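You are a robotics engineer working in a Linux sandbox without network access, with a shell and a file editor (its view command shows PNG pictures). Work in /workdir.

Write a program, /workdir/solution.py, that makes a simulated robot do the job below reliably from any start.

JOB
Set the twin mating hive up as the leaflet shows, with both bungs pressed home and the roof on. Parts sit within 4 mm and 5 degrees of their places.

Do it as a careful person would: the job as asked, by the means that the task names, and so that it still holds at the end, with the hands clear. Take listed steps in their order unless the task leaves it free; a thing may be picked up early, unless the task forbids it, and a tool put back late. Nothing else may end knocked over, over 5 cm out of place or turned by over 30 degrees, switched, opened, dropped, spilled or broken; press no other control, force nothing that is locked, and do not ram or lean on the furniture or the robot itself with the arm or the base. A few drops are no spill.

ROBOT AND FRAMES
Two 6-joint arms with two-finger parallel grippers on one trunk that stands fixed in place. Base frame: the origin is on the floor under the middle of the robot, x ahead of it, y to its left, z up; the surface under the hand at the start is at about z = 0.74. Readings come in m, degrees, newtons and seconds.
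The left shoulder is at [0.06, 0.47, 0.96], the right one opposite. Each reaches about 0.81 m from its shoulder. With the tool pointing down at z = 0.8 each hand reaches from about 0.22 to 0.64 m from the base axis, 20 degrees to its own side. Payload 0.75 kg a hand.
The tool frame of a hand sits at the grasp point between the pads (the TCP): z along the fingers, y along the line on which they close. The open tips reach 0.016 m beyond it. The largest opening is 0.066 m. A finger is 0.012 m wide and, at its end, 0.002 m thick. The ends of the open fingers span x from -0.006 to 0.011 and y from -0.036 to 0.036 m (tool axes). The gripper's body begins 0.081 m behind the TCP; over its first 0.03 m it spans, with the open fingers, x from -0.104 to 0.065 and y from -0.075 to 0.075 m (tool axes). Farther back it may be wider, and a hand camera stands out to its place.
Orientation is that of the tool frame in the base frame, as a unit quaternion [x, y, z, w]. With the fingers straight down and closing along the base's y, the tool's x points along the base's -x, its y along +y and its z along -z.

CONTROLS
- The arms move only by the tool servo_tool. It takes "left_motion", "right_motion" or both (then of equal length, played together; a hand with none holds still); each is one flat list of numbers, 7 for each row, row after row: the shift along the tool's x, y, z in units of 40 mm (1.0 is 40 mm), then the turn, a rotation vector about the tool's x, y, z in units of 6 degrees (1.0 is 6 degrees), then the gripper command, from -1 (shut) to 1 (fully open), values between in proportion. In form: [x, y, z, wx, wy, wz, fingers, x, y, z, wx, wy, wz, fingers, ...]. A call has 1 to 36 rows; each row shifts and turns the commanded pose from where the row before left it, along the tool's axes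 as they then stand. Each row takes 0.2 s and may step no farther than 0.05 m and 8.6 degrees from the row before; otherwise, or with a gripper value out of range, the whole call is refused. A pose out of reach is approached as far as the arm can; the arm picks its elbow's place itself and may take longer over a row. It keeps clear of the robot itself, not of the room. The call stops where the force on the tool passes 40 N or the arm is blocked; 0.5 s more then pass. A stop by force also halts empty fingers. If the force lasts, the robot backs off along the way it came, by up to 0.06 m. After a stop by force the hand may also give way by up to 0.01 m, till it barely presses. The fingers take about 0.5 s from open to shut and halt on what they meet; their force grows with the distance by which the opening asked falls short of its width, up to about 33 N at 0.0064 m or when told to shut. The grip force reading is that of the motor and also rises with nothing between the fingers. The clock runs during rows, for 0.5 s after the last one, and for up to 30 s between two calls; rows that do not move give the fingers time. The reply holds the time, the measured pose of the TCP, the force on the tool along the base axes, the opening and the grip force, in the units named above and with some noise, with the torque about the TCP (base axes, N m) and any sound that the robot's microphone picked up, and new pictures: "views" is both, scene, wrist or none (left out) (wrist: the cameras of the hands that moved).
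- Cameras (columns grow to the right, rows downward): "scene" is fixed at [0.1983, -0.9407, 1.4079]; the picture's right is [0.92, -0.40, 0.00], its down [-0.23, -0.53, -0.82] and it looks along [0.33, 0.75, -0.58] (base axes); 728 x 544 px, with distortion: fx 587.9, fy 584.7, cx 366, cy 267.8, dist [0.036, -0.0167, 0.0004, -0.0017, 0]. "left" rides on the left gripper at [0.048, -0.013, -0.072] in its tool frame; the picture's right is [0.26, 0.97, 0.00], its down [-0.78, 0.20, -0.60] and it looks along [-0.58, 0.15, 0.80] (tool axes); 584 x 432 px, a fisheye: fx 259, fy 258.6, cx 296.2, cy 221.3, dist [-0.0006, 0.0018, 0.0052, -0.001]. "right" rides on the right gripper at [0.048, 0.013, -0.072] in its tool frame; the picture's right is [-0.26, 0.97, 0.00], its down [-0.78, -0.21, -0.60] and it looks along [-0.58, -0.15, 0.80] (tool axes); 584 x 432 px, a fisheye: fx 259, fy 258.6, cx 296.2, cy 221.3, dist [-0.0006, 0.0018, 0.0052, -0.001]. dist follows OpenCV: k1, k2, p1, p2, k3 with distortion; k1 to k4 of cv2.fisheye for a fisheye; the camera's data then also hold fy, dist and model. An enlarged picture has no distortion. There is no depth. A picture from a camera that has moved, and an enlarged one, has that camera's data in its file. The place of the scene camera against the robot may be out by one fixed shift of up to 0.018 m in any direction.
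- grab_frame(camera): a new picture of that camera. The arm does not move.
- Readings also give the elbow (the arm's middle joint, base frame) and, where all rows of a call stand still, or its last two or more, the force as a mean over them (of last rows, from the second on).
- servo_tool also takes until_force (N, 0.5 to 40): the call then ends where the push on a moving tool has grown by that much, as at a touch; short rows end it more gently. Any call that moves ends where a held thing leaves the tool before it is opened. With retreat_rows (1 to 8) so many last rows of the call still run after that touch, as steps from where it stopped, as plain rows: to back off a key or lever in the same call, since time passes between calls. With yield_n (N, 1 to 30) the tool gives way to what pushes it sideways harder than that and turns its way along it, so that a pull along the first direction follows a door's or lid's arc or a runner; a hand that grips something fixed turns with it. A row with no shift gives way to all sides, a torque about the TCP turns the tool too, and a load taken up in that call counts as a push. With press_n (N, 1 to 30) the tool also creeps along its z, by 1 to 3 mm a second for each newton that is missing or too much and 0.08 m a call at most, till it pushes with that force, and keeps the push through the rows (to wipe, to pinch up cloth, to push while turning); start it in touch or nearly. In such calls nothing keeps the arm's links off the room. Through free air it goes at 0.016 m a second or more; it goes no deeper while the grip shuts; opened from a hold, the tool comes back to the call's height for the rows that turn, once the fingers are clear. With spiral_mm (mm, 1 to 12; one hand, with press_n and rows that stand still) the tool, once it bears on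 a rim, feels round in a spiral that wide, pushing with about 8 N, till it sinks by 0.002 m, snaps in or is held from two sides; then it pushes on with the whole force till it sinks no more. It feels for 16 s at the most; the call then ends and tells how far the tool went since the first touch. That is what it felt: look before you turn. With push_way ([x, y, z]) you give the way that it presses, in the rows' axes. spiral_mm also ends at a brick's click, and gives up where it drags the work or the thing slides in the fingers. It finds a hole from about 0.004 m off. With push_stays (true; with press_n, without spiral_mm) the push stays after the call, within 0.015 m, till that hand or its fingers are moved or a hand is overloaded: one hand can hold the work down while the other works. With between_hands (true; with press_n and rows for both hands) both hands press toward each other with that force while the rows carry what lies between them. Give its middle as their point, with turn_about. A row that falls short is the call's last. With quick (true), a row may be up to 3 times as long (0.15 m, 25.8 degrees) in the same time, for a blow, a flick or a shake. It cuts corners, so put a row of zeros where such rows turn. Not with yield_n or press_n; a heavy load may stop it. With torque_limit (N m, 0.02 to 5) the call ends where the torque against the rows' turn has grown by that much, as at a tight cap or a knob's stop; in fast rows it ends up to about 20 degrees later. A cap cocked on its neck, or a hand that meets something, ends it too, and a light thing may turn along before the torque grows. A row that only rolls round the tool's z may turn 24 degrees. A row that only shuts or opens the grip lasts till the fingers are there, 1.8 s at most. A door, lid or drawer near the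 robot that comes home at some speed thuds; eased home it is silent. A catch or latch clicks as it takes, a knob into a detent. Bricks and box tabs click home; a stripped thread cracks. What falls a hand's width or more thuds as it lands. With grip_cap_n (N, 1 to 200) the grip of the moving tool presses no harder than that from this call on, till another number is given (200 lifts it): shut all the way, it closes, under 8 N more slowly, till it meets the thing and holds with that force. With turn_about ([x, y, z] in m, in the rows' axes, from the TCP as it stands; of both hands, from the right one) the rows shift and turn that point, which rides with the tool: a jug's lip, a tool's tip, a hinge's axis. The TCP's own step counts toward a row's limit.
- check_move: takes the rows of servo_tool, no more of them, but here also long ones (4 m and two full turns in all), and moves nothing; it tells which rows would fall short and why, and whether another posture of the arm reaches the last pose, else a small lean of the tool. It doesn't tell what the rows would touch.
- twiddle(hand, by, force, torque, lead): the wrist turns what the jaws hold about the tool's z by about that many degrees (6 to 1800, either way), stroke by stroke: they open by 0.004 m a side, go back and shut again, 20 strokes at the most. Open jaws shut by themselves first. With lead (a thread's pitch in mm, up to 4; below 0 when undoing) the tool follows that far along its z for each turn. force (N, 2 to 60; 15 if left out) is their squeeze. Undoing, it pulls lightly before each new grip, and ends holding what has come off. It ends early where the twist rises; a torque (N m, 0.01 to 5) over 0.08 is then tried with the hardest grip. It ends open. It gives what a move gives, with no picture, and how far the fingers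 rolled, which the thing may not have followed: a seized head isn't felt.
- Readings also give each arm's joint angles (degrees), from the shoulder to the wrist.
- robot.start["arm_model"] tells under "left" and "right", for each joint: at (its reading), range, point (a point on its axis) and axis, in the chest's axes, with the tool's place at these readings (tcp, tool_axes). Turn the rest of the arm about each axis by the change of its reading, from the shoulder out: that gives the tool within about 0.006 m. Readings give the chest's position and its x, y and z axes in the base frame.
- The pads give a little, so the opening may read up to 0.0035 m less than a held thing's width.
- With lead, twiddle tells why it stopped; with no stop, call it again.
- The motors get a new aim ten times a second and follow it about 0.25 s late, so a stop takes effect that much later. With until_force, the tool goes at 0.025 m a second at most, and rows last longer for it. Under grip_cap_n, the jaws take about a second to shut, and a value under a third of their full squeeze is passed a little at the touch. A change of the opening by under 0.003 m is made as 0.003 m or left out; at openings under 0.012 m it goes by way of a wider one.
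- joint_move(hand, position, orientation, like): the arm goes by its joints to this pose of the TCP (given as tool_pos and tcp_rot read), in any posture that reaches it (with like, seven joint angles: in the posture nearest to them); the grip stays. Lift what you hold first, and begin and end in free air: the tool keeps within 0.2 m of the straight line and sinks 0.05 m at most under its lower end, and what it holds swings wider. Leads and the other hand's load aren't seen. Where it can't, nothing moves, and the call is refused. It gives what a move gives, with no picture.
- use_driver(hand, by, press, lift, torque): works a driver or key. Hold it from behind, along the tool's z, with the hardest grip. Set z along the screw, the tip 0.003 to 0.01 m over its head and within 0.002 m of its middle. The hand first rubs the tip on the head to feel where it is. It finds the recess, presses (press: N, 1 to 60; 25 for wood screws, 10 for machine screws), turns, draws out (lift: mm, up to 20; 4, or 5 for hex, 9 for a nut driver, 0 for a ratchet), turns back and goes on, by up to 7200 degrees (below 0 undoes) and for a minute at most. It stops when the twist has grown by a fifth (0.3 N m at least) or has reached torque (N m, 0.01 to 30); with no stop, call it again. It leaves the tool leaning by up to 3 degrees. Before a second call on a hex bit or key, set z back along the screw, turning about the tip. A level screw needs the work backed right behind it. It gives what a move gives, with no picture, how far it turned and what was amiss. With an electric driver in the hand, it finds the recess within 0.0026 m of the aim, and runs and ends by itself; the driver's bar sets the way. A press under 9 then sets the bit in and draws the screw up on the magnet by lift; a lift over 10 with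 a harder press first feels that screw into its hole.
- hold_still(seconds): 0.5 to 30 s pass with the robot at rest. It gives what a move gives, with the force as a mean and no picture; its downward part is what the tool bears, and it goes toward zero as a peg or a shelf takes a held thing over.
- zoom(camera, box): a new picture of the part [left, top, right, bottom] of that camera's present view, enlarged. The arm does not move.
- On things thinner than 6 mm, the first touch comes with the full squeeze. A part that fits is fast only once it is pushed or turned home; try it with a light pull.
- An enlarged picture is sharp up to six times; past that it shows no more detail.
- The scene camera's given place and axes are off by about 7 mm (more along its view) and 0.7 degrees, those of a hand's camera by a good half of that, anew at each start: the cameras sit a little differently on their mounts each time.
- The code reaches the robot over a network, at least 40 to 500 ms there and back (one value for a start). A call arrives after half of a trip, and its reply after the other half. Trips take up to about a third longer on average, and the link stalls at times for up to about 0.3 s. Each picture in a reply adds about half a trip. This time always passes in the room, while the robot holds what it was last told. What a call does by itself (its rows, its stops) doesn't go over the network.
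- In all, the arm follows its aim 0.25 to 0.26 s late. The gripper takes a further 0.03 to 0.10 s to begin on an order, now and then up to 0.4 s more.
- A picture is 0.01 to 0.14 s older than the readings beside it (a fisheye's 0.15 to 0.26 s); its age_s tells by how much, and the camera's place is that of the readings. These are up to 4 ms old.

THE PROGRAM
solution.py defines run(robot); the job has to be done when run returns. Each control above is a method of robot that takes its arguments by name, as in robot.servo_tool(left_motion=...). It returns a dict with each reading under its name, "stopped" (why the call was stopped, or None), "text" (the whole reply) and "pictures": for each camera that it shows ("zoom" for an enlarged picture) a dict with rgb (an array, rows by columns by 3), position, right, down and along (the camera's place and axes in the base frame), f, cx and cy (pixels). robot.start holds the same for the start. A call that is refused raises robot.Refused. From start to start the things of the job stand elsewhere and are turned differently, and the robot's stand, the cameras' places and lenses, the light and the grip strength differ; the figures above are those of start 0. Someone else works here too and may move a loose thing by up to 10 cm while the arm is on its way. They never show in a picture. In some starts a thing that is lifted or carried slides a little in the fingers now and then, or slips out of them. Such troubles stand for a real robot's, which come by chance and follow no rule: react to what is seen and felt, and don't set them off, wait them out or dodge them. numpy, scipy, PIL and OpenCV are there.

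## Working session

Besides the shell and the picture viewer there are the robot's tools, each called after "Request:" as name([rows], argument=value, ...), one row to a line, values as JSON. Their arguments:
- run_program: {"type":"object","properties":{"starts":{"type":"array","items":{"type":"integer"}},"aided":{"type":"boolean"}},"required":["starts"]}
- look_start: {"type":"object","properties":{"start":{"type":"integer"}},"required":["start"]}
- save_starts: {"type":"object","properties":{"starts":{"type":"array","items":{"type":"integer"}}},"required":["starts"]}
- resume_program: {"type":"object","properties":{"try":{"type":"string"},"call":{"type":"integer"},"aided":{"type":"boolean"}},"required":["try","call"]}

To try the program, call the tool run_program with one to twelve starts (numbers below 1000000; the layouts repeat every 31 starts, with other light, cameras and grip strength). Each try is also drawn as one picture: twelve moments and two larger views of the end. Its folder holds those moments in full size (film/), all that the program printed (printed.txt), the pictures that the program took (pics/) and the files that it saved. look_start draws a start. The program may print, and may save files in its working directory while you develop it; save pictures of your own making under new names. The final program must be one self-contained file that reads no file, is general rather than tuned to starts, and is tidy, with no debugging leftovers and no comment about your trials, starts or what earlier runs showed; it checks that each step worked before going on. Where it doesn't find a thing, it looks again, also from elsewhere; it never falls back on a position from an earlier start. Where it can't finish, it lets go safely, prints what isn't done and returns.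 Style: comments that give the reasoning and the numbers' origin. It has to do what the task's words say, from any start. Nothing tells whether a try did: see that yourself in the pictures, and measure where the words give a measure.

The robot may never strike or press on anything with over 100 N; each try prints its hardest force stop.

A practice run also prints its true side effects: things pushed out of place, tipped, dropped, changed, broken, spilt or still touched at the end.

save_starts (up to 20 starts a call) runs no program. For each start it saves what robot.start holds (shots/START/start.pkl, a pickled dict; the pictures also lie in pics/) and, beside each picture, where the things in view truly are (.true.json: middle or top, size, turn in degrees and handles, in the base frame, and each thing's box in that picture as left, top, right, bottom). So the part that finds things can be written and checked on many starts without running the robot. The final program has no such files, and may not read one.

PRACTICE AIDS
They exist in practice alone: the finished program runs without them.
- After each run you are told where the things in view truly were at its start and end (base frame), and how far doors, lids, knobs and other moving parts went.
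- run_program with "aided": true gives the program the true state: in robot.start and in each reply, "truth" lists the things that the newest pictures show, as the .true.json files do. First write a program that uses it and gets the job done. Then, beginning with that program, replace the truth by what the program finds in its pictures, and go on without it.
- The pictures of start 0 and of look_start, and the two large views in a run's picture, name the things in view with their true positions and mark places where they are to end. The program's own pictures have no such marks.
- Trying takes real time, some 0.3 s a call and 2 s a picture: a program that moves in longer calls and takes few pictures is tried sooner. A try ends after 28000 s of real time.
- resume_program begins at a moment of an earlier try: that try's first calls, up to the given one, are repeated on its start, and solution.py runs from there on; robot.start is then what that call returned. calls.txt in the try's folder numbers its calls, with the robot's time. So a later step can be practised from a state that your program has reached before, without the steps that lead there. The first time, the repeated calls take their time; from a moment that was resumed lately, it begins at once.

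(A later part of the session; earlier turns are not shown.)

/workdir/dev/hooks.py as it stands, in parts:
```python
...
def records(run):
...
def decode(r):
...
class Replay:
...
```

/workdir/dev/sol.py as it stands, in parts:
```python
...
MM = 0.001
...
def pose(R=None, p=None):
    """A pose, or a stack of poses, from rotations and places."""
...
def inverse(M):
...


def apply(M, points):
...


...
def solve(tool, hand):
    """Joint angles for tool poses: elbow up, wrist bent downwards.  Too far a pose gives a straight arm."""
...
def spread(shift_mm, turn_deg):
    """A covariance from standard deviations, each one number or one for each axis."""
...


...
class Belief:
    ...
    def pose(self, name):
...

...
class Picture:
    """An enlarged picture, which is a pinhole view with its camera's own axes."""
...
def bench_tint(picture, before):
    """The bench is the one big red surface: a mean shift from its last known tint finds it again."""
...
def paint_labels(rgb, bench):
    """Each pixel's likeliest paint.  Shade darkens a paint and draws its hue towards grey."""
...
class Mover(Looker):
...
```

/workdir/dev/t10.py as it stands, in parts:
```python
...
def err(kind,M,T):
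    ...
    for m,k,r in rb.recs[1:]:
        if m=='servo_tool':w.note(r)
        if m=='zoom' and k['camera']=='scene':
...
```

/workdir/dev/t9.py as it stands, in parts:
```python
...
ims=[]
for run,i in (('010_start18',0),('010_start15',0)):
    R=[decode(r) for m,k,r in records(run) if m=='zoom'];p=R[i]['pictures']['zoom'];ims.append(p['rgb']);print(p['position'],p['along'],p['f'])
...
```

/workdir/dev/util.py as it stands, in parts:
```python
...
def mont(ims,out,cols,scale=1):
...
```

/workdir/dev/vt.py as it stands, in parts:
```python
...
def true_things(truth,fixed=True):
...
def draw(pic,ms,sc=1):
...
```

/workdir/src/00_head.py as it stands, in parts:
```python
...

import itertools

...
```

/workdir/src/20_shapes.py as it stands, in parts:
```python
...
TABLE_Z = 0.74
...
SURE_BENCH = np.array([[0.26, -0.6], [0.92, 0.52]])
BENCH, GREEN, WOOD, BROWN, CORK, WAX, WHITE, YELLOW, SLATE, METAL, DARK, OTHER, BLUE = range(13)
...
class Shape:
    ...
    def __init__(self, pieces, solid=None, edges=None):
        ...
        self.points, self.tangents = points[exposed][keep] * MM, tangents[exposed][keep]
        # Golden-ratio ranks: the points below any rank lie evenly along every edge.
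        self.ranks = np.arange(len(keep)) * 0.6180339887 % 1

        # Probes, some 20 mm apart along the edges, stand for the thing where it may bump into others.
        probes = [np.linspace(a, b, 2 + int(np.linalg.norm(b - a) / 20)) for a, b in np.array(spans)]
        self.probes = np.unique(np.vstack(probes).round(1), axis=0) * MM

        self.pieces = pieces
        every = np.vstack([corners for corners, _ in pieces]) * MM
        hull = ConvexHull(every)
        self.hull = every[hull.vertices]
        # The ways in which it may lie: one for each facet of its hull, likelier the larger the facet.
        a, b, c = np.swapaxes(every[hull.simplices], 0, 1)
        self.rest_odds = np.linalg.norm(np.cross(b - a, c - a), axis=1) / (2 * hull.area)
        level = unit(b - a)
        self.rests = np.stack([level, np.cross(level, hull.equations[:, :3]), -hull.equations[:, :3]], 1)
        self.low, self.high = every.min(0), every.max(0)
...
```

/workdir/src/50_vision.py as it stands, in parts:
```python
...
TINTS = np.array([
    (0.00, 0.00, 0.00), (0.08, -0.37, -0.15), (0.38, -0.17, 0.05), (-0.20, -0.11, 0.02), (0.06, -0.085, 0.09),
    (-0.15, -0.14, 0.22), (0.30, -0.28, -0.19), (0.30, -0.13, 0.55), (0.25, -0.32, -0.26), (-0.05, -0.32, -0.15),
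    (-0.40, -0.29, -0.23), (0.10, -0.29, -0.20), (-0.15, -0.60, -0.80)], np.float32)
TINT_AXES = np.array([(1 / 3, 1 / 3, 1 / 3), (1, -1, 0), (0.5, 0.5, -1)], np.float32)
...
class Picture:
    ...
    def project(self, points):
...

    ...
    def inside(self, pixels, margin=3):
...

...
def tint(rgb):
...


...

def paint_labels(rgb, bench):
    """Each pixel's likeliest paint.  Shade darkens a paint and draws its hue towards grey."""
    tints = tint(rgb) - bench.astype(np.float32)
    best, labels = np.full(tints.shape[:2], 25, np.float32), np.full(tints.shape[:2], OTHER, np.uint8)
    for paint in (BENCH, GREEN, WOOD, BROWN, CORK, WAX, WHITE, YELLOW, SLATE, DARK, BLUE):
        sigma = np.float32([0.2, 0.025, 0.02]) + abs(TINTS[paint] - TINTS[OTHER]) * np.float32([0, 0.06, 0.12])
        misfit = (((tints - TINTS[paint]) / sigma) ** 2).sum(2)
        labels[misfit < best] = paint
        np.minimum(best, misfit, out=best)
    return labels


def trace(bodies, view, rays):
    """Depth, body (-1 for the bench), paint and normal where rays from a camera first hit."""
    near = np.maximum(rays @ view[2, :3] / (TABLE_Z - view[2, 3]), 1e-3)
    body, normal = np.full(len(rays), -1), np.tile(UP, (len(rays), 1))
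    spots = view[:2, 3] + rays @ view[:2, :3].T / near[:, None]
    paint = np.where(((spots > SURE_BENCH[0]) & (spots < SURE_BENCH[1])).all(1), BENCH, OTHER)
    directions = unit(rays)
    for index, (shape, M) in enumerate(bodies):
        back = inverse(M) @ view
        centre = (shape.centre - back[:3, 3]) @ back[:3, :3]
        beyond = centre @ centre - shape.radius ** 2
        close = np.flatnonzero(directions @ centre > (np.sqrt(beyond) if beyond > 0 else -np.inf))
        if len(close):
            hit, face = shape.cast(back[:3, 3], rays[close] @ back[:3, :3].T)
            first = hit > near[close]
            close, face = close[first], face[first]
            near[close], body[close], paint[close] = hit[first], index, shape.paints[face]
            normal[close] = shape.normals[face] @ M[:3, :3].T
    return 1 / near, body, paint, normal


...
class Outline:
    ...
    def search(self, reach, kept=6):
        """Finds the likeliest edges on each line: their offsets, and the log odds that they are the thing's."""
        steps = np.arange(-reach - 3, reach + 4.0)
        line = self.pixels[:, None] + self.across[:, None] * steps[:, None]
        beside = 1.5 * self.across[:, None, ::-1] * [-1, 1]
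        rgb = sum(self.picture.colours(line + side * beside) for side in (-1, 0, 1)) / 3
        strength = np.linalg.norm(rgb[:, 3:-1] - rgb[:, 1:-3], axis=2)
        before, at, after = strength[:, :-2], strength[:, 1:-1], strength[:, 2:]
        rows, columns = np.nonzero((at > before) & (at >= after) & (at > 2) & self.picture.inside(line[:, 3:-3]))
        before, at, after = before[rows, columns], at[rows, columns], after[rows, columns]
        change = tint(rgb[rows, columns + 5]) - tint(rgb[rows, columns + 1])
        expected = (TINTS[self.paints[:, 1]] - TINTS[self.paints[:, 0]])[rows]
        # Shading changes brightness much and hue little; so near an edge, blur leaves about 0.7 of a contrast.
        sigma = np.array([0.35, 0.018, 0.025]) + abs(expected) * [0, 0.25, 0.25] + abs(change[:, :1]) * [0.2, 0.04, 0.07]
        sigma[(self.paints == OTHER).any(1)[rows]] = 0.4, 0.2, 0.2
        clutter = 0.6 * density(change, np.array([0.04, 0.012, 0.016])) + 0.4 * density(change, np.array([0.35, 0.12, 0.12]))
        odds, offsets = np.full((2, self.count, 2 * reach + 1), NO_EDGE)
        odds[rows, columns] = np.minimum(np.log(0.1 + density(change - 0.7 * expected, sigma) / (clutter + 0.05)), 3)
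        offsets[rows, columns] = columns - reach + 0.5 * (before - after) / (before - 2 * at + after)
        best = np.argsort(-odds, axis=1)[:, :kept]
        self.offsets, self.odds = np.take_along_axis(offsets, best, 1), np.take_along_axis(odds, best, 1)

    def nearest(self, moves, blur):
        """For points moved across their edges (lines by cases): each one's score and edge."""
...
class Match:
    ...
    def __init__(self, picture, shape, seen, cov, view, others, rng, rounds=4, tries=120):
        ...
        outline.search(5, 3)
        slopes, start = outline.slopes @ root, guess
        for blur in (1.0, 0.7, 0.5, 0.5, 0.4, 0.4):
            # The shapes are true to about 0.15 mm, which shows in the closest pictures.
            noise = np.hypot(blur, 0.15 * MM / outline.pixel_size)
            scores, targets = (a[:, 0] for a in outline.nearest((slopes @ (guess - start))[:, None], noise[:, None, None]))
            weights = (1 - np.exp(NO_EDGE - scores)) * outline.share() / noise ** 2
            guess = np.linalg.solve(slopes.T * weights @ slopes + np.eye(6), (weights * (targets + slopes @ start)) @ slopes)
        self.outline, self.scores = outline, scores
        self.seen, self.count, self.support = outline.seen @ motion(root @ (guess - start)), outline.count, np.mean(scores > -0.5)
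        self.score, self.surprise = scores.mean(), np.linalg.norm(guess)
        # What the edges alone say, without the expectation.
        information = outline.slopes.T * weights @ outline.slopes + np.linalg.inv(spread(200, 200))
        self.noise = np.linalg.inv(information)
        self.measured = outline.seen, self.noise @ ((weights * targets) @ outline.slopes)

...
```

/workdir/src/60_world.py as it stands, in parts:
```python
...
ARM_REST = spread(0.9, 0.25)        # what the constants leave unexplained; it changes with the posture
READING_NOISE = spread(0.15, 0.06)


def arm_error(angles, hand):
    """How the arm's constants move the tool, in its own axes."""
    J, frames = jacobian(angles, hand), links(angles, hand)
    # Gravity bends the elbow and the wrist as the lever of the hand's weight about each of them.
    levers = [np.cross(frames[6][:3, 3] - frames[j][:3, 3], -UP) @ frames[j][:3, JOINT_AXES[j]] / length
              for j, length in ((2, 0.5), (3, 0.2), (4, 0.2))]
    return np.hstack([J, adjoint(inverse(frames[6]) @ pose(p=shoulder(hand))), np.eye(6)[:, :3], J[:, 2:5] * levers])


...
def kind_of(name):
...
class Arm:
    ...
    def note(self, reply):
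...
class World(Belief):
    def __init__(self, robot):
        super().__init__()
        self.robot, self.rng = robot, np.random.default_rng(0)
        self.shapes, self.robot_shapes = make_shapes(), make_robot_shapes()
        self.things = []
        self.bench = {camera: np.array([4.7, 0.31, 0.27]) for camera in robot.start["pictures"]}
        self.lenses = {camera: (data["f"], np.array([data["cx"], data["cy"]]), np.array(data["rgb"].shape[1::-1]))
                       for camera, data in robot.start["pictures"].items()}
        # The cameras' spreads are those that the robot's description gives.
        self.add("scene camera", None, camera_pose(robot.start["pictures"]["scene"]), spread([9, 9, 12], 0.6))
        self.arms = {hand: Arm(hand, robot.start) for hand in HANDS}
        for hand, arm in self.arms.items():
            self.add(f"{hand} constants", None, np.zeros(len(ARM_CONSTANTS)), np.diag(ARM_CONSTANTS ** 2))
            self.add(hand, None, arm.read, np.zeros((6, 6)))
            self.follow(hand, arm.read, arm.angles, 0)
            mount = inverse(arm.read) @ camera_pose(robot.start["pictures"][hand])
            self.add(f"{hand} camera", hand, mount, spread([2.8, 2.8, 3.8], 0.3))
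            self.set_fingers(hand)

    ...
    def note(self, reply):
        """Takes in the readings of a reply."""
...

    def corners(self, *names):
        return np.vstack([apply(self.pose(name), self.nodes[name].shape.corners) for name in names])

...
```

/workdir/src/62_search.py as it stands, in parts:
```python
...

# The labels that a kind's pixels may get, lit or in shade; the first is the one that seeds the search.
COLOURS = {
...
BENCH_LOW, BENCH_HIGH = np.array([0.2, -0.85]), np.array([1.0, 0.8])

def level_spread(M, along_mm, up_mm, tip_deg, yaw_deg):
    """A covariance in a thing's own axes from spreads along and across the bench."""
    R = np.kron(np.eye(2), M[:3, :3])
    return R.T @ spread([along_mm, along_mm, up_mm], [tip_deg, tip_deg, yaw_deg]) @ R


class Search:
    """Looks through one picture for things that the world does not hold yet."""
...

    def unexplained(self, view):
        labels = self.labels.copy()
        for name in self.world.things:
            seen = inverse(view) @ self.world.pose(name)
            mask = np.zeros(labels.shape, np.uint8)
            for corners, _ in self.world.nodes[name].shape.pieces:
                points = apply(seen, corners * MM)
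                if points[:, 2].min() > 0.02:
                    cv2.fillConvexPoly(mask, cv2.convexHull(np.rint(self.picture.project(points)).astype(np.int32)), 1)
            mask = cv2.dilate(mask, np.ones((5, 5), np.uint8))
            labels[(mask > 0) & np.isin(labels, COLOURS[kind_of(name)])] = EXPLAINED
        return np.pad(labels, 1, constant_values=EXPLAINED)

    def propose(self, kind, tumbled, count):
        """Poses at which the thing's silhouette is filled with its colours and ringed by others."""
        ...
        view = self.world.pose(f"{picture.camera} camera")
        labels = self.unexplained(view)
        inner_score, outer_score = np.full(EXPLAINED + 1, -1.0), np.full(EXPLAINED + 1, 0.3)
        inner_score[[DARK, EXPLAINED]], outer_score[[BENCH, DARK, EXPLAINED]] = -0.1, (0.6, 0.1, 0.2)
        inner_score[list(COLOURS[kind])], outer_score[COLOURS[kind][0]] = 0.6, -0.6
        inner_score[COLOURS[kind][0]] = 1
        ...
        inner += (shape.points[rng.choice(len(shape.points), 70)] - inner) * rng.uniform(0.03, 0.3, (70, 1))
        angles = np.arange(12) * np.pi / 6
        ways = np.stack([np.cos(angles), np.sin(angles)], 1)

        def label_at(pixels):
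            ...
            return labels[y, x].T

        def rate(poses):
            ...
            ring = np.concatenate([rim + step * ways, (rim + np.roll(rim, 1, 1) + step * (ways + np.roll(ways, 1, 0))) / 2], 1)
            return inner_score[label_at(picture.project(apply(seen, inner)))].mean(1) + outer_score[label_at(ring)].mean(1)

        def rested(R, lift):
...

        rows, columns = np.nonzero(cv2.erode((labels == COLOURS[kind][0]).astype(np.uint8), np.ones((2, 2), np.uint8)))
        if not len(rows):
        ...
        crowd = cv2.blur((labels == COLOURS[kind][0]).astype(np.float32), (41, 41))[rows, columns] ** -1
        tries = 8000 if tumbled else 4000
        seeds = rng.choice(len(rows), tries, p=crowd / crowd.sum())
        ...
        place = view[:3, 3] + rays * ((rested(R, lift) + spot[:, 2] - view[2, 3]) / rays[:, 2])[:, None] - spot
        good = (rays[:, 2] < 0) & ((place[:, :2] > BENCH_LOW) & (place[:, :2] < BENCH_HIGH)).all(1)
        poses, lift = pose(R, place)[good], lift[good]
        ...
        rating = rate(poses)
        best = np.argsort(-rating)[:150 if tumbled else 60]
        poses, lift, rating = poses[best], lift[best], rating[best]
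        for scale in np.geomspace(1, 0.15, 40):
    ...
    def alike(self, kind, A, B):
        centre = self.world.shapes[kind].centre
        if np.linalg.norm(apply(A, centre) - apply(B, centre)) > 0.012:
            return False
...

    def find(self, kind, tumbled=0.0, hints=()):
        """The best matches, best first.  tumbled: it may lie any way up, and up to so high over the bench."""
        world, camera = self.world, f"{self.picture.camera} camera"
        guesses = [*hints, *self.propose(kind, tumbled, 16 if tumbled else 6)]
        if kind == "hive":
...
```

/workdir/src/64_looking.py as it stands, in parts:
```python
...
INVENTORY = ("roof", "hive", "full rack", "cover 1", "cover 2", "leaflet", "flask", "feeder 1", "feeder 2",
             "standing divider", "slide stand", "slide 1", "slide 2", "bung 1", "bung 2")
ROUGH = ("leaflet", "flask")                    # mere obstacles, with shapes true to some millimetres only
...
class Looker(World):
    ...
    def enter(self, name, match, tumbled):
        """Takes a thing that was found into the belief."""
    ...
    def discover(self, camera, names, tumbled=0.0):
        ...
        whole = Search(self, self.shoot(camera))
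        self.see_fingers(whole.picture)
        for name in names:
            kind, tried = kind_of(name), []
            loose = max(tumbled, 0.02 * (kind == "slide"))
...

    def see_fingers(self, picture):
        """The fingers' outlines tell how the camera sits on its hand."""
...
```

```bash
cd /workdir/runs; for d in 013_*; do echo == $d; grep -E "^(=|missing|rested|disc)" $d/log.txt | tr '\n' ';' | sed 's/err//g; s/= //g'; echo; done; grep -v "^=" 013_start6/log.txt | grep -v track | cut -c1-150
```

```text
== 013_start0
rested 13.235193729400635;discovered 74.39711952209473;missing ['leaflet', 'feeder 1', 'feeder 2', 'slide stand'] 116.31774663925171;roof (-3 -2 -0) yaw0 tilt0/0;hive (-2 -2 1) yaw-0 tilt0/0;rack ;frame 1 (-0 -2 -0) yaw-0 tilt0/0;frame 2 (-0 -2 -0) yaw-0 tilt0/0;frame 3 (-0 -1 -1) yaw1 tilt1/0;frame 4 (-1 -2 -0) yaw-0 tilt0/0;cover 1 (-2 -0 2) yaw0 tilt0/0;cover 2 (-2 -1 2) yaw-1 tilt0/0;flask ;divider stand ;divider (-0 -1 0) yaw-0 tilt0/0;slide 1 (4 -6 19) yaw180 tilt65/64;slide 2 (-9 -11 26) yaw-101 tilt44/102;bung 1 (-3 -3 1) tilt0/0;bung 2 (-3 -4 0) tilt0/0;
== 013_start12
rested 13.416871786117554;discovered 67.43385863304138;missing ['bung 1', 'bung 2'] 105.44361424446106;roof (1 -2 -0) yaw0 tilt0/0;hive (0 -1 1) yaw1 tilt0/0;rack ;frame 1 (-1 -0 -0) yaw0 tilt0/0;frame 2 (-0 -0 -1) yaw0 tilt0/0;frame 3 (-1 -0 -1) yaw0 tilt0/0;frame 4 (-1 -0 -0) yaw0 tilt0/0;cover 1 (0 -2 2) yaw1 tilt0/0;cover 2 (-0 -1 2) yaw0 tilt0/0;leaflet ;flask ;feeder 1 (-1 -1 -0) yaw-0 tilt0/0;feeder 2 (-2 -1 -0) yaw0 tilt0/0;divider stand ;divider (-1 -1 1) yaw0 tilt0/0;slide stand ;slide 1 (0 -1 1) yaw-0 tilt67/64;slide 2 (-1 -6 13) yaw-1 tilt44/3;
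== 013_start16
rested 14.12981128692627;discovered 82.82279920578003;missing ['full rack', 'feeder 2', 'slide stand', 'slide 2'] 132.5730288028717;roof (3 3 -1) yaw0 tilt0/0;hive (1 4 1) yaw0 tilt0/0;cover 1 (1 4 2) yaw1 tilt0/0;cover 2 (1 3 2) yaw0 tilt0/0;leaflet ;flask ;feeder 1 (0 4 -0) yaw1 tilt0/0;divider stand ;divider (-1 5 -2) yaw0 tilt1/0;slide 1 (2 3 -1) yaw1 tilt66/64;bung 1 (1 2 0) tilt0/0;bung 2 (1 2 0) tilt0/0;
== 013_start6
rested 17.76732850074768;discovered 90.27605819702148;missing ['full rack', 'standing divider', 'slide stand', 'slide 2'] 137.43790483474731;roof (9 1 -0) yaw0 tilt0/0;hive (7 2 1) yaw0 tilt0/0;cover 1 (7 1 2) yaw0 tilt0/0;cover 2 (8 1 2) yaw0 tilt0/0;leaflet ;flask ;feeder 1 (7 4 0) yaw1 tilt0/0;feeder 2 (7 3 -0) yaw-2 tilt0/0;slide 1 (8 1 -0) yaw-0 tilt64/64;bung 1 (7 0 0) tilt0/0;bung 2 (8 1 0) tilt0/0;
rested 17.76732850074768
   find #4 scene f730 roof: [s0.95 f0.94 m2.15 n263 (534 -382)] [s0.95 f0.94 m2.13 n262 (534 -383)] [s0.96 f0.94 m2.11 n245 (536 -382)]
   find #5 scene f3381 roof: [s0.65 f0.94 m0.55 n450 (531 -383)] [s0.67 f0.94 m0.53 n450 (531 -383)] [s0.64 f0.94 m0.53 n450 (531 -384)]
 enter roof (531.3 -399.2 740.0)(157.2 -0.0 -0.0) err(-2 2 -1) yaw0 tilt0/0
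   find #5 scene f730 hive: [s0.53 f0.99 m-0.18 n450 (504 2)] [s0.53 f0.99 m-0.22 n450 (504 2)] [s0.49 f0.99 m-0.33 n450 (504 2)]
   find #6 scene f2909 hive: [s0.71 f0.99 m0.72 n450 (503 2)] [s0.71 f0.99 m0.72 n450 (503 2)] [s0.63 f0.98 m0.42 n450 (504 3)]
 enter hive (504.8 1.8 740.1)(-90.8 -0.0 -0.0) err(-3 1 1) yaw0 tilt0/0
   find #6 scene f730 full rack: [s0.14 f0.65 m-2.58 n450 (330 -146)] [s0.14 f0.60 m-2.64 n450 (330 -151)] [s0.17 f0.56 m-2.67 n450 (332 -136)]
   find #6 scene f730 cover: [s0.42 f0.72 m-1.38 n161 (278 91)] [s0.32 f0.72 m-1.78 n180 (286 84)] [s0.26 f0.74 m-1.89 n201 (322 -88)]
   find #7 scene f4396 cover: [s0.52 f0.86 m-0.71 n450 (308 95)] [s0.26 f0.75 m-1.76 n450 (316 106)] [s0.24 f0.75 m-1.86 n450 (319 91)]
 enter cover 1 (307.3 92.7 740.0)(9.2 0.0 -0.0) err(-3 1 2) yaw0 tilt0/0
   find #7 scene f730 cover: [s0.72 f0.82 m0.21 n181 (333 -78)] [s0.38 f0.85 m-1.19 n188 (342 -88)] [s0.38 f0.84 m-1.22 n186 (342 -87)]
   find #8 scene f4349 cover: [s0.59 f0.86 m-0.28 n450 (332 -79)] [s0.60 f0.86 m-0.28 n450 (332 -79)] [s0.60 f0.86 m-0.29 n450 (332 -79)]
 enter cover 2 (330.5 -80.3 740.0)(0.2 -0.0 -0.0) err(-1 2 2) yaw0 tilt0/0
   find #8 scene f730 leaflet: [s0.88 f1.00 m0.97 n315 (698 67)] [s0.88 f1.00 m0.97 n315 (698 67)] [s0.88 f1.00 m0.97 n315 (698 67)]
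   find #9 scene f2084 leaflet: [s0.56 f0.98 m-0.40 n450 (699 67)] [s0.55 f0.98 m-0.47 n450 (699 68)] [s0.55 f0.98 m-0.49 n450 (699 68)]
 enter leaflet (700.1 67.6 740.0)(-6.0 -0.0 -0.0) 
   find #9 scene f730 flask: [s0.62 f0.86 m0.13 n173 (883 -476)] [s0.58 f0.88 m-0.07 n180 (883 -476)] [s0.60 f0.88 m-0.21 n170 (882 -476)]
   find #10 scene f3414 flask: [s0.42 f0.92 m-0.85 n339 (882 -476)] [s0.39 f0.90 m-0.94 n349 (882 -476)] [s0.36 f0.93 m-1.31 n359 (893 -472)]
 enter flask (881.1 -476.1 740.0)(150.1 0.0 -0.0) 
   find #10 scene f730 feeder: [s0.75 f0.94 m0.80 n146 (371 222)] [s0.75 f0.94 m0.64 n148 (295 308)] [s0.72 f0.95 m0.62 n148 (295 309)]
   find #11 scene f4345 feeder: [s0.72 f0.97 m0.19 n450 (295 306)] [s0.61 f0.98 m-0.09 n450 (295 306)] [s0.58 f0.98 m-0.09 n450 (370 220)]
 enter feeder 1 (295.8 307.2 740.0)(168.8 -0.0 0.1) err(-3 2 -0) yaw1 tilt0/0
   find #11 scene f730 feeder: [s0.75 f0.96 m0.80 n146 (372 224)] [s0.74 f0.96 m0.79 n146 (372 224)] [s0.18 f0.98 m-1.88 n149 (974 -311)]
   find #12 scene f4345 feeder: [s0.51 f0.98 m-0.31 n450 (371 222)] [s0.50 f0.98 m-0.34 n450 (371 222)] [s0.52 f0.98 m-0.34 n450 (371 221)]
 enter feeder 2 (370.9 222.2 740.0)(-177.4 0.1 0.1) err(-2 3 -0) yaw-0 tilt0/0
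   find #12 scene f730 standing divider: [s0.55 f0.90 m-0.52 n120 (568 -628)] [s0.53 f0.90 m-0.61 n135 (568 -627)] [s0.30 f0.82 m-1.85 n123 (485 363)]
   find #13 scene f4404 standing divider: [s0.35 f0.90 m-0.95 n450 (562 -629)] [s0.32 f0.91 m-1.01 n450 (564 -629)] [s0.29 f0.89 m-1.27 n450 (554 -629
   find #14 scene f4396 standing divider: [s0.25 f0.80 m-1.79 n444 (456 335)] [s0.25 f0.66 m-2.12 n450 (471 375)] [s0.22 f0.70 m-2.15 n450 (478 370)]
   find #14 scene f730 slide stand: [s0.35 f0.96 m-1.29 n63 (397 414)] [s0.30 f0.94 m-1.30 n87 (399 405)] [s0.29 f0.96 m-1.59 n59 (394 412)]
   find #15 scene f4396 slide stand: [s0.22 f0.98 m-1.30 n450 (404 413)] [s0.21 f0.99 m-1.36 n450 (399 405)] [s0.10 f0.98 m-1.94 n450 (399 416)]
   find #15 scene f730 slide: [s0.64 f1.00 m0.27 n61 (398 -199)] [s0.63 f1.00 m0.22 n57 (439 -159)] [s0.63 f0.98 m-0.09 n38 (409 -210)]
   find #16 scene f4400 slide: [s0.79 f1.00 m1.15 n347 (447 -151)] [s0.60 f0.95 m0.18 n294 (442 -156)] [s0.59 f0.95 m0.17 n295 (446 -152)]
 enter slide 1 (450.7 -147.2 735.0)(-35.9 -0.4 64.1) err(3 8 -7) yaw0 tilt64/64
   find #16 scene f730 slide: [s0.54 f0.64 m-1.23 n54 (316 -192)] [s0.50 f0.70 m-1.50 n32 (336 -241)] [s0.40 f0.63 m-1.88 n48 (304 -201)]
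   find #17 scene f4353 slide: [s0.28 f0.17 m-2.72 n281 (305 -214)] [s0.20 f0.26 m-3.15 n327 (311 -259)] [s0.08 f0.34 m-3.48 n384 (312 -189)]
   find #18 scene f4357 slide: [s0.34 f0.14 m-2.49 n340 (324 -239)] [s0.13 f0.41 m-2.95 n284 (335 -240)] [s0.25 f0.05 m-3.31 n372 (286 -238)]
   find #19 scene f4353 slide: [s0.43 f0.35 m-1.93 n301 (308 -253)] [s0.32 f0.15 m-2.53 n257 (305 -218)] [s0.21 f0.25 m-3.03 n358 (312 -257)]
   find #19 scene f730 bung: [s0.67 f1.00 m0.11 n30 (588 -210)] [s0.61 f1.00 m-0.31 n31 (530 -199)] [s0.34 f0.86 m-1.75 n29 (449 440)]
   find #20 scene f4349 bung: [s0.70 f1.00 m0.49 n153 (589 -210)] [s0.70 f1.00 m0.45 n153 (589 -210)] [s0.66 f1.00 m0.40 n152 (530 -199)]
 enter bung 1 (589.4 -210.7 739.9)(-25.6 0.0 -0.0) err(-2 3 0) tilt0/0
   find #20 scene f730 bung: [s0.57 f1.00 m-0.48 n28 (531 -200)] [s0.32 f0.92 m-1.84 n31 (445 430)]
   find #21 scene f4349 bung: [s0.65 f1.00 m0.36 n152 (531 -199)] [s0.65 f1.00 m0.33 n152 (530 -199)] [s0.63 f1.00 m0.29 n154 (531 -199)]
 enter bung 2 (530.5 -199.7 740.0)(-8.3 -0.0 0.0) err(-2 2 0) tilt0/0
discovered 90.27605819702148
missing ['full rack', 'standing divider', 'slide stand', 'slide 2'] 137.43790483474731
```

```bash
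cd /workdir/dev; cat > t11.py <<'E'
from vt import *
from hooks import *
PAL=np.array([(150,40,40),(0,170,0),(255,220,150),(110,60,0),(255,120,0),(170,150,0),(255,255,255),(255,255,0),(120,160,200),(0,255,255),(20,20,20),(255,0,255),(0,0,255),(0,90,90)],np.uint8)
if __name__=='__main__':
  ims=[]
  for run in sys.argv[1:]:
    run,i=run.split(':');R=records(run);m,k,r=R[int(i)];pic=Picture(decode(r)['pictures']['zoom'],k['camera']);b=bench_tint(pic,np.array([4.7,.31,.27]));print(b)
    ims+=[pic.rgb.astype(np.uint8),PAL[paint_labels(cv2.GaussianBlur(pic.rgb,(0,0),.8),b)]]
  mont(ims,'../v/a.png',2,.9)
E
python t11.py 013_start6:4 013_start0:3 013_start12:3; grep -E "find.*(feeder|leaflet)" ../runs/013_start0/log.txt | cut -c1-150;grep -E "find.*(bung)" ../runs/013_start12/log.txt | cut -c1-150
```

```text
[4.97 0.35 0.28]
[4.67 0.35 0.32]
[4.77 0.28 0.24]
   find #8 scene f588 leaflet: [s0.20 f0.97 m-1.66 n333 (853 -29)] [s0.18 f1.00 m-1.83 n234 (999 584)] [s0.17 f1.00 m-1.90 n343 (832 40)]
   find #9 scene f588 feeder: [s0.20 f0.97 m-1.66 n225 (794 -294)] [s0.16 f0.91 m-2.03 n210 (780 -267)] [s0.09 f0.92 m-2.25 n188 (767 -269)]
   find #9 scene f588 feeder: [s0.22 f0.96 m-1.61 n226 (794 -297)] [s0.23 f0.93 m-1.66 n223 (759 -264)] [s0.21 f0.95 m-1.71 n214 (793 -288)]
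   find #16 scene f605 bung:
   find #16 scene f605 bung:
```

View /workdir/v/a.png

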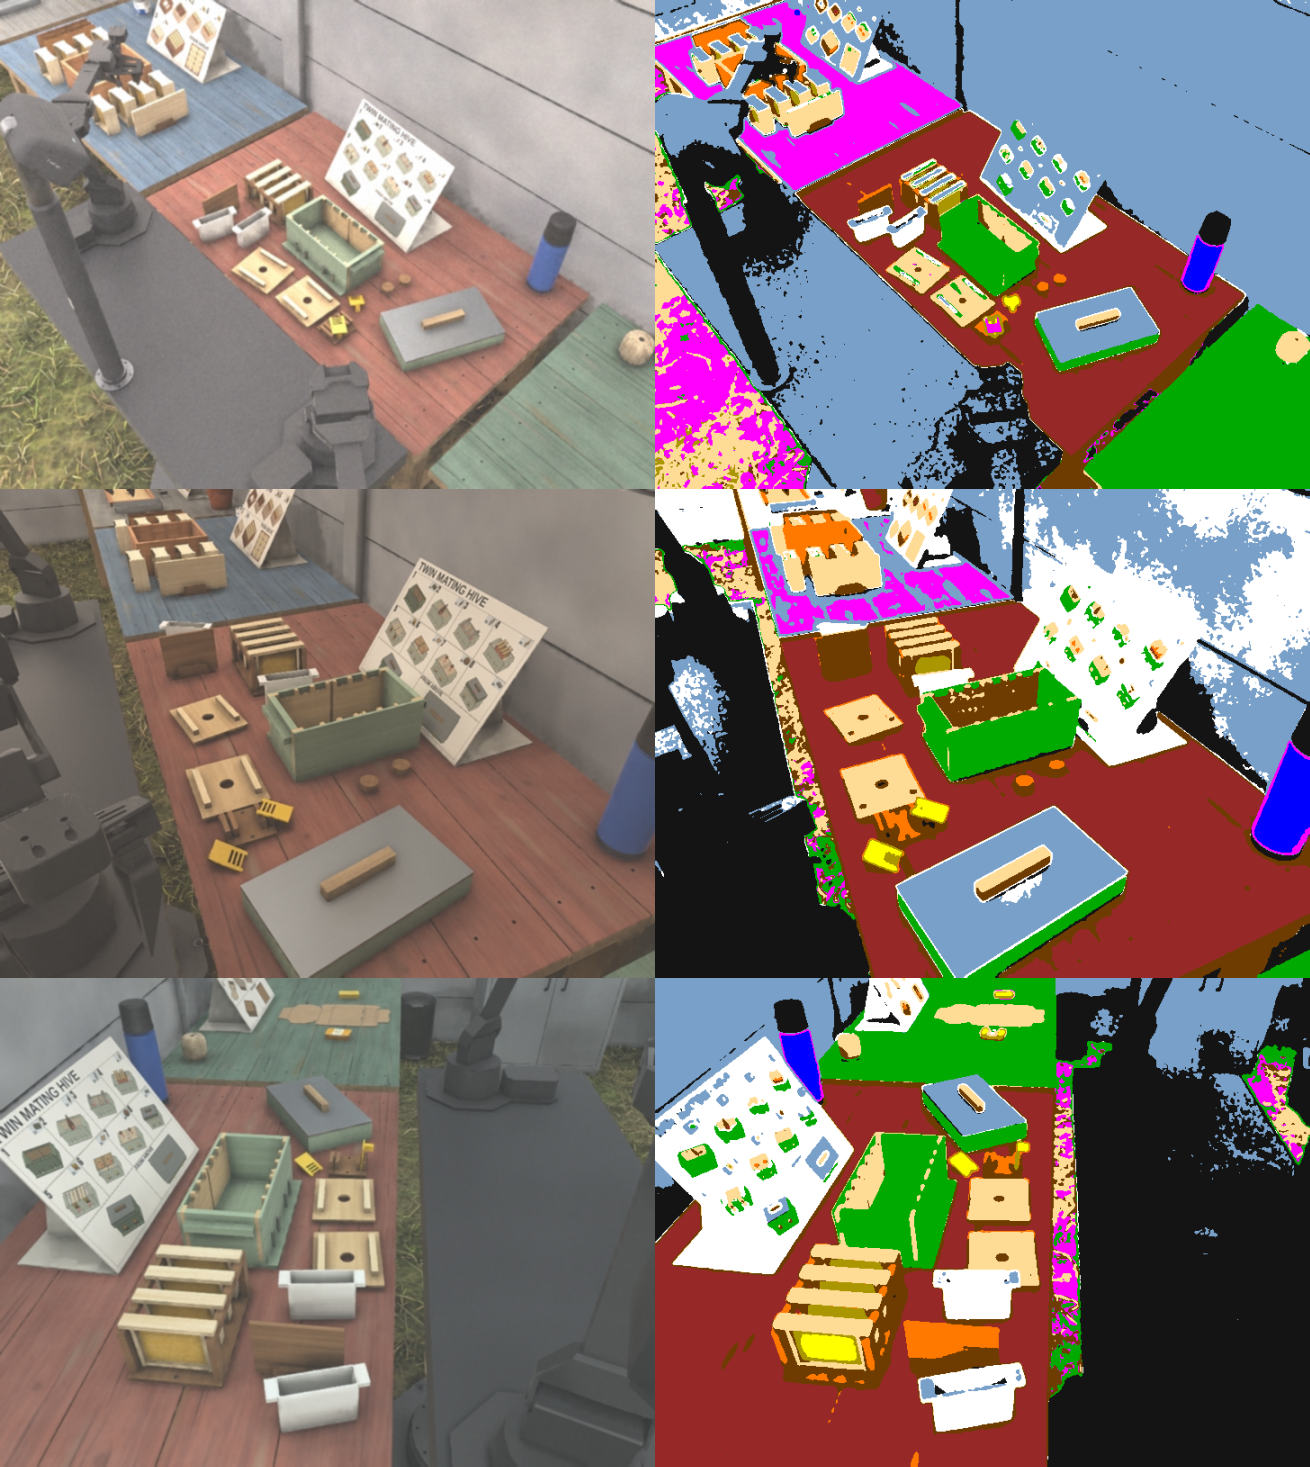

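```bash
cd /workdir; python - <<'E'
p='src/50_vision.py';s=open(p).read()
i=s.index('def paint_labels');j=s.index('def trace')
s=s[:i]+'''def paint_labels(rgb, bench):
    """Each pixel's likeliest paint.  Every paint is tried at several brightnesses, for a bright one clips."""
    paints = np.repeat([BENCH, GREEN, WOOD, BROWN, CORK, WAX, WHITE, YELLOW, SLATE, DARK, BLUE], 5)
    lights = np.tile([-0.5, -0.25, 0, 0.25, 0.5], len(paints) // 5)
    logs = np.linalg.solve(TINT_AXES, (bench + TINTS[paints] + np.outer(lights, [1, 0, 0])).T).T
    means = tint(np.minimum(np.exp(logs), 254)) - bench
    # The stronger a hue, the more it varies.
    weights = (np.array([0.13, 0.025, 0.02]) + abs(TINTS[paints] - TINTS[OTHER]) * [0, 0.06, 0.12]) ** -2
    terms = np.c_[weights, -2 * weights * means, (weights * means ** 2).sum(1) + (lights / 0.25) ** 2].astype(np.float32)
    labels = np.zeros(rgb.shape[:2], np.uint8)
    for row, tints in enumerate(tint(rgb) - bench.astype(np.float32)):
        misfit = np.c_[tints ** 2, tints, np.ones(len(tints), np.float32)] @ terms.T
        labels[row] = np.where(misfit.min(1) < 25, paints[misfit.argmin(1)], OTHER)
    return labels


'''+s[j:]
s=s.replace('''        sigma[(self.paints == OTHER)''','''        sigma[np.maximum(rgb[rows, columns + 5], rgb[rows, columns + 1]).max(1) > 240] += 0, 0.05, 0.07     # clipped
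        sigma[(self.paints == OTHER)''')
s=s.replace('''        self.outline, self.scores = outline, scores
''','''        # A point supports the pose if its edge lies within what the picture and the shapes can tell.
        leeway = np.hypot(0.5, 0.4 * MM / outline.pixel_size)[:, None, None]
        scores = outline.nearest((slopes @ (guess - start))[:, None], leeway)[0][:, 0]
        self.outline, self.scores = outline, scores
''')
open(p,'w').write(s)

p='src/20_shapes.py';s=open(p).read()
s=s.replace('''        self.pieces = pieces
        every =''','''        # Samples lie inside the pieces, the more in one the larger it is.
        rng, sizes = np.random.default_rng(0), np.array([ConvexHull(corners).area for corners, _ in pieces])
        self.samples = np.array([rng.dirichlet(np.full(len(pieces[i][0]), 2 / len(pieces[i][0]))) @ pieces[i][0] * MM
                                 for i in rng.choice(len(pieces), 80, p=sizes / sizes.sum())])

        self.pieces = pieces
        every =''')
open(p,'w').write(s)

p='src/62_search.py';s=open(p).read()
i=s.index('# The labels that a kind');j=s.index('def level_spread')
s=s[:i]+'''# The labels that a kind's pixels mostly get, and those that they may get, lit or in shade.
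MAIN_COLOURS = {"hive": (GREEN,), "roof": (SLATE,), "leaflet": (WHITE,), "flask": (BLUE,), "cover": (WOOD,),
                "feeder": (WHITE,), "slide": (YELLOW,), "bung": (CORK,), "frame": (WOOD, WAX), "full rack": (WOOD, WAX),
                **dict.fromkeys(("divider", "standing divider", "rack", "divider stand", "slide stand"), (BROWN, CORK))}
COLOURS = {kind: main + {"hive": (WOOD, BROWN), "roof": (GREEN, WOOD, BROWN, CORK, WHITE), "flask": (DARK,),
                         "leaflet": (SLATE, GREEN, WOOD, DARK), "feeder": (SLATE, DARK), "slide": (WAX,), "bung": (BROWN,),
                         "cover": (BROWN, CORK)}.get(kind, (WOOD, BROWN, CORK) + (YELLOW,) * (WAX in main))
           for kind, main in MAIN_COLOURS.items()}
EXPLAINED = BLUE + 1


'''+s[j:]
i=s.index('        inner_score[list(COLOURS[kind])]');j=s.index('        angles = np.arange(12)')
s=s[:i]+'''        main, inner = list(MAIN_COLOURS[kind]), shape.samples
        inner_score[list(COLOURS[kind])], outer_score[main] = 0.6, -0.6
        inner_score[main] = 1
'''+s[j:]
s=s.replace('''            return inner_score[label_at(picture.project(apply(seen, inner)))].mean(1) + outer_score[label_at(ring)].mean(1)
''','''            spots = apply(poses, shape.centre[None])[:, 0, :2]
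            off_bench = np.maximum(np.maximum(low - spots, spots - high), 0).sum(1)
            return (inner_score[label_at(picture.project(apply(seen, inner)))].mean(1) + outer_score[label_at(ring)].mean(1)
                    - 20 * off_bench)
''')
s=s.replace('''        labels = self.unexplained(view)
''','''        labels = self.unexplained(view)
        low, high = self.world.bench_span(SURE_BENCH) + (shape.high - shape.low).min() / 3 * np.array([[1], [-1]])
''')
i=s.index('        rows, columns = np.nonzero(cv2.erode');j=s.index('        tries = 8000')
s=s[:i]+'''        patches = cv2.erode(np.isin(labels, main).astype(np.uint8), np.ones((2, 2), np.uint8))
        rows, columns = np.nonzero(patches)
        if not len(rows):
            return []
        # Small patches get more than their share of seeds, so that a big one cannot crowd them out.
        crowd = cv2.blur(patches.astype(np.float32), (41, 41))[rows, columns] ** -0.7
'''+s[j:]
s=s.replace("tries = 8000 if tumbled else 4000","tries = 12000")
s=s.replace("((place[:, :2] > BENCH_LOW) & (place[:, :2] < BENCH_HIGH)).all(1)","((place[:, :2] > low - shape.radius) & (place[:, :2] < high + shape.radius)).all(1)")
s=s.replace('''        best = np.argsort(-rating)[:150 if tumbled else 60]
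''','''        # The best seeds go on, but only so many from one place.
        best, taken = [], collections.Counter()
        for i in np.argsort(-rating)[:3000]:
            cell = tuple(poses[i, :2, 3] // shape.radius)
            taken[cell] += 1
            if taken[cell] <= (60 if tumbled else 12) and len(best) < 200:
                best.append(i)
''')
s=s.replace("16 if tumbled else 6","16 if tumbled else 8")
s=s.replace("if np.linalg.norm(apply(A, centre) - apply(B, centre)) > 0.012:","if np.linalg.norm(apply(A, centre) - apply(B, centre)) > 0.008 + self.world.shapes[kind].radius / 10:")
s=s.replace('''    def unexplained(self, view):''','''    def map_bench(self):
        """Notes where on the bench's plane its colour shows."""
        view = self.world.pose(f"{self.picture.camera} camera")
        seen = apply(inverse(view), BENCH_GRID.reshape(-1, 3))
        pixels = self.picture.project(seen)
        shown = np.flatnonzero(self.picture.inside(pixels) & (seen[:, 2] > 0.05))
        bare = cv2.medianBlur((self.labels == BENCH).astype(np.uint8), 5)[tuple(np.rint(pixels[shown]).astype(int).T[::-1])]
        found = np.zeros(BENCH_GRID.shape[:2], np.uint8)
        found.flat[shown] = bare
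        self.world.bench_seen |= cv2.morphologyEx(found, cv2.MORPH_OPEN, np.ones((4, 4), np.uint8), anchor=(1, 1)) & found > 0

    def unexplained(self, view):''')
s=s.replace("cv2.morphologyEx(found, cv2.MORPH_OPEN, np.ones((4, 4), np.uint8), anchor=(1, 1)) & found > 0","cv2.morphologyEx(found, cv2.MORPH_OPEN, np.ones((3, 3), np.uint8)) > 0")
open(p,'w').write(s)

p='src/60_world.py';s=open(p).read()
s=s.replace('''def arm_error(''','''BENCH_GRID = np.stack(np.meshgrid(np.arange(0.15, 1.05, 0.01), np.arange(-0.9, 0.85, 0.01), TABLE_Z, indexing="ij"), -1)[:, :, 0]


def arm_error(''',1).replace("READING_NOISE = spread(0.15, 0.06)\n\n\nBENCH_GRID","READING_NOISE = spread(0.15, 0.06)\nBENCH_GRID")
s=s.replace('''        self.things = []
''','''        self.things, self.bench_seen = [], np.zeros(BENCH_GRID.shape[:2], bool)
''')
s=s.replace('''    def corners(self''','''    def bench_span(self, *more):
        """The corners of the rectangle round all that was seen of the bench."""
        spots = np.vstack([BENCH_GRID[self.bench_seen][:, :2], *more])
        return np.array([spots.min(0), spots.max(0)])

    def corners(self''')
open(p,'w').write(s)
p='src/64_looking.py';s=open(p).read()
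s=s.replace('''        self.see_fingers(whole.picture)
''','''        self.see_fingers(whole.picture)
        whole.map_bench()
''')
open(p,'w').write(s)
p='src/00_head.py';s=open(p).read()
s=s.replace("import itertools","import collections\nimport itertools");open(p,'w').write(s)
E
python build.py; cd dev; cat > t12.py <<'E'
"""whole-view proposals, entering the best if right; prints rank of the true candidate"""
from t10 import *
from t11 import PAL
RUNS=['010_start3','010_start9','010_start15','010_start18','013_start0','013_start6','013_start12','013_start16']
ims=[]
for run in RUNS[int(sys.argv[1])::2]:
    rb=Replay(run);w=Mover(rb);T=true_things(rb.start['truth'])
    for m,k,r in rb.recs[1:]:
        if m=='servo_tool':w.note(r)
        else:break
    pic=Picture(decode(r)['pictures']['zoom'],'scene');w.bench['scene']=bench_tint(pic,w.bench['scene']);t=time.time();S=Search(w,pic);S.map_bench();s='';ms=[]
    for name in INVENTORY:
        kind=kind_of(name);F=S.find(kind,.02 if kind=='slide' else 0)
        ok=[i for i,f in enumerate(F) if (err(kind,f.found,T)[0]<45 and (err(kind,f.found,T)[1]%180<15 or kind in('slide','hive'))) or (name in ROUGH and f.support>.35)]
        if ok:f=F[ok[0]];w.enter(name,f,kind=='slide');ms.append(f);s+=f' {name}:%s%.2f'%('' if ok[0]==0 else f'#{ok[0]}/',f.support)
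        else:s+=f' {name.upper()}:NO(%.2f)'%(F[0].support if F else 0)
    print(run,'%.0fs'%(time.time()-t),w.bench_span().ravel(),s);Image=draw(pic,ms);cv2.imwrite(f'/tmp/{run}.png',Image[...,::-1])
E
export OMP_NUM_THREADS=1; python t12.py 0 > /tmp/o0 & python t12.py 1; wait; cat /tmp/o0
```

```text
010_start9 6s [ 0.26 -0.54  0.99  0.65]  roof:0.95 hive:0.78 full rack:0.68 cover 1:0.88 cover 2:0.94 leaflet:0.90 flask:0.51 feeder 1:0.77 feeder 2:0.86 standing divider:0.61 slide stand:0.75 slide 1:0.70 slide 2:0.88 bung 1:0.79 bung 2:0.70
010_start18 5s [ 0.27 -0.54  1.01  0.67]  roof:0.99 hive:0.58 full rack:0.76 cover 1:0.91 cover 2:0.90 leaflet:0.90 flask:0.64 feeder 1:0.85 feeder 2:0.60 standing divider:0.67 slide stand:0.74 slide 1:0.84 slide 2:0.88 bung 1:0.77 bung 2:0.77
013_start6 5s [ 0.23 -0.76  0.96  0.63]  roof:0.96 hive:0.59 full rack:0.56 cover 1:0.89 cover 2:0.84 leaflet:0.89 flask:0.66 feeder 1:0.82 feeder 2:0.77 standing divider:0.98 SLIDE STAND:NO(0.22) slide 1:0.76 slide 2:0.74 bung 1:0.80 bung 2:0.61
013_start16 5s [ 0.31 -0.64  1.04  0.57]  roof:0.98 hive:0.67 full rack:0.56 cover 1:0.93 cover 2:0.84 leaflet:0.90 flask:0.65 feeder 1:0.87 feeder 2:0.79 standing divider:0.79 slide stand:0.67 slide 1:0.75 slide 2:0.59 bung 1:0.87 bung 2:0.86
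010_start3 6s [ 0.26 -0.55  1.    0.65]  roof:0.78 hive:0.74 full rack:0.82 cover 1:0.99 cover 2:0.91 leaflet:0.88 flask:0.65 feeder 1:0.92 feeder 2:0.86 standing divider:0.74 slide stand:0.83 slide 1:0.65 slide 2:0.89 bung 1:0.55 bung 2:0.67
010_start15 6s [ 0.27 -0.68  1.    0.5 ]  roof:0.98 hive:0.72 full rack:0.66 cover 1:0.95 cover 2:0.90 leaflet:0.90 flask:0.53 feeder 1:0.82 feeder 2:0.86 standing divider:0.73 slide stand:0.63 slide 1:0.65 slide 2:0.60 bung 1:0.76 bung 2:0.69
013_start0 6s [ 0.22 -0.69  0.96  0.53]  roof:0.98 hive:0.54 full rack:0.68 cover 1:0.84 cover 2:0.88 leaflet:0.82 FLASK:NO(0.30) FEEDER 1:NO(0.17) FEEDER 2:NO(0.17) standing divider:0.62 slide stand:0.46 slide 1:0.76 slide 2:0.73 bung 1:0.73 bung 2:0.69
013_start12 7s [ 0.22 -0.67  0.95  0.46]  roof:0.96 hive:0.74 full rack:0.85 cover 1:0.77 cover 2:0.69 leaflet:0.79 flask:0.60 feeder 1:0.98 feeder 2:0.81 standing divider:0.91 slide stand:0.69 slide 1:0.67 slide 2:0.91 BUNG 1:NO(0.26) BUNG 2:NO(0.37)
```

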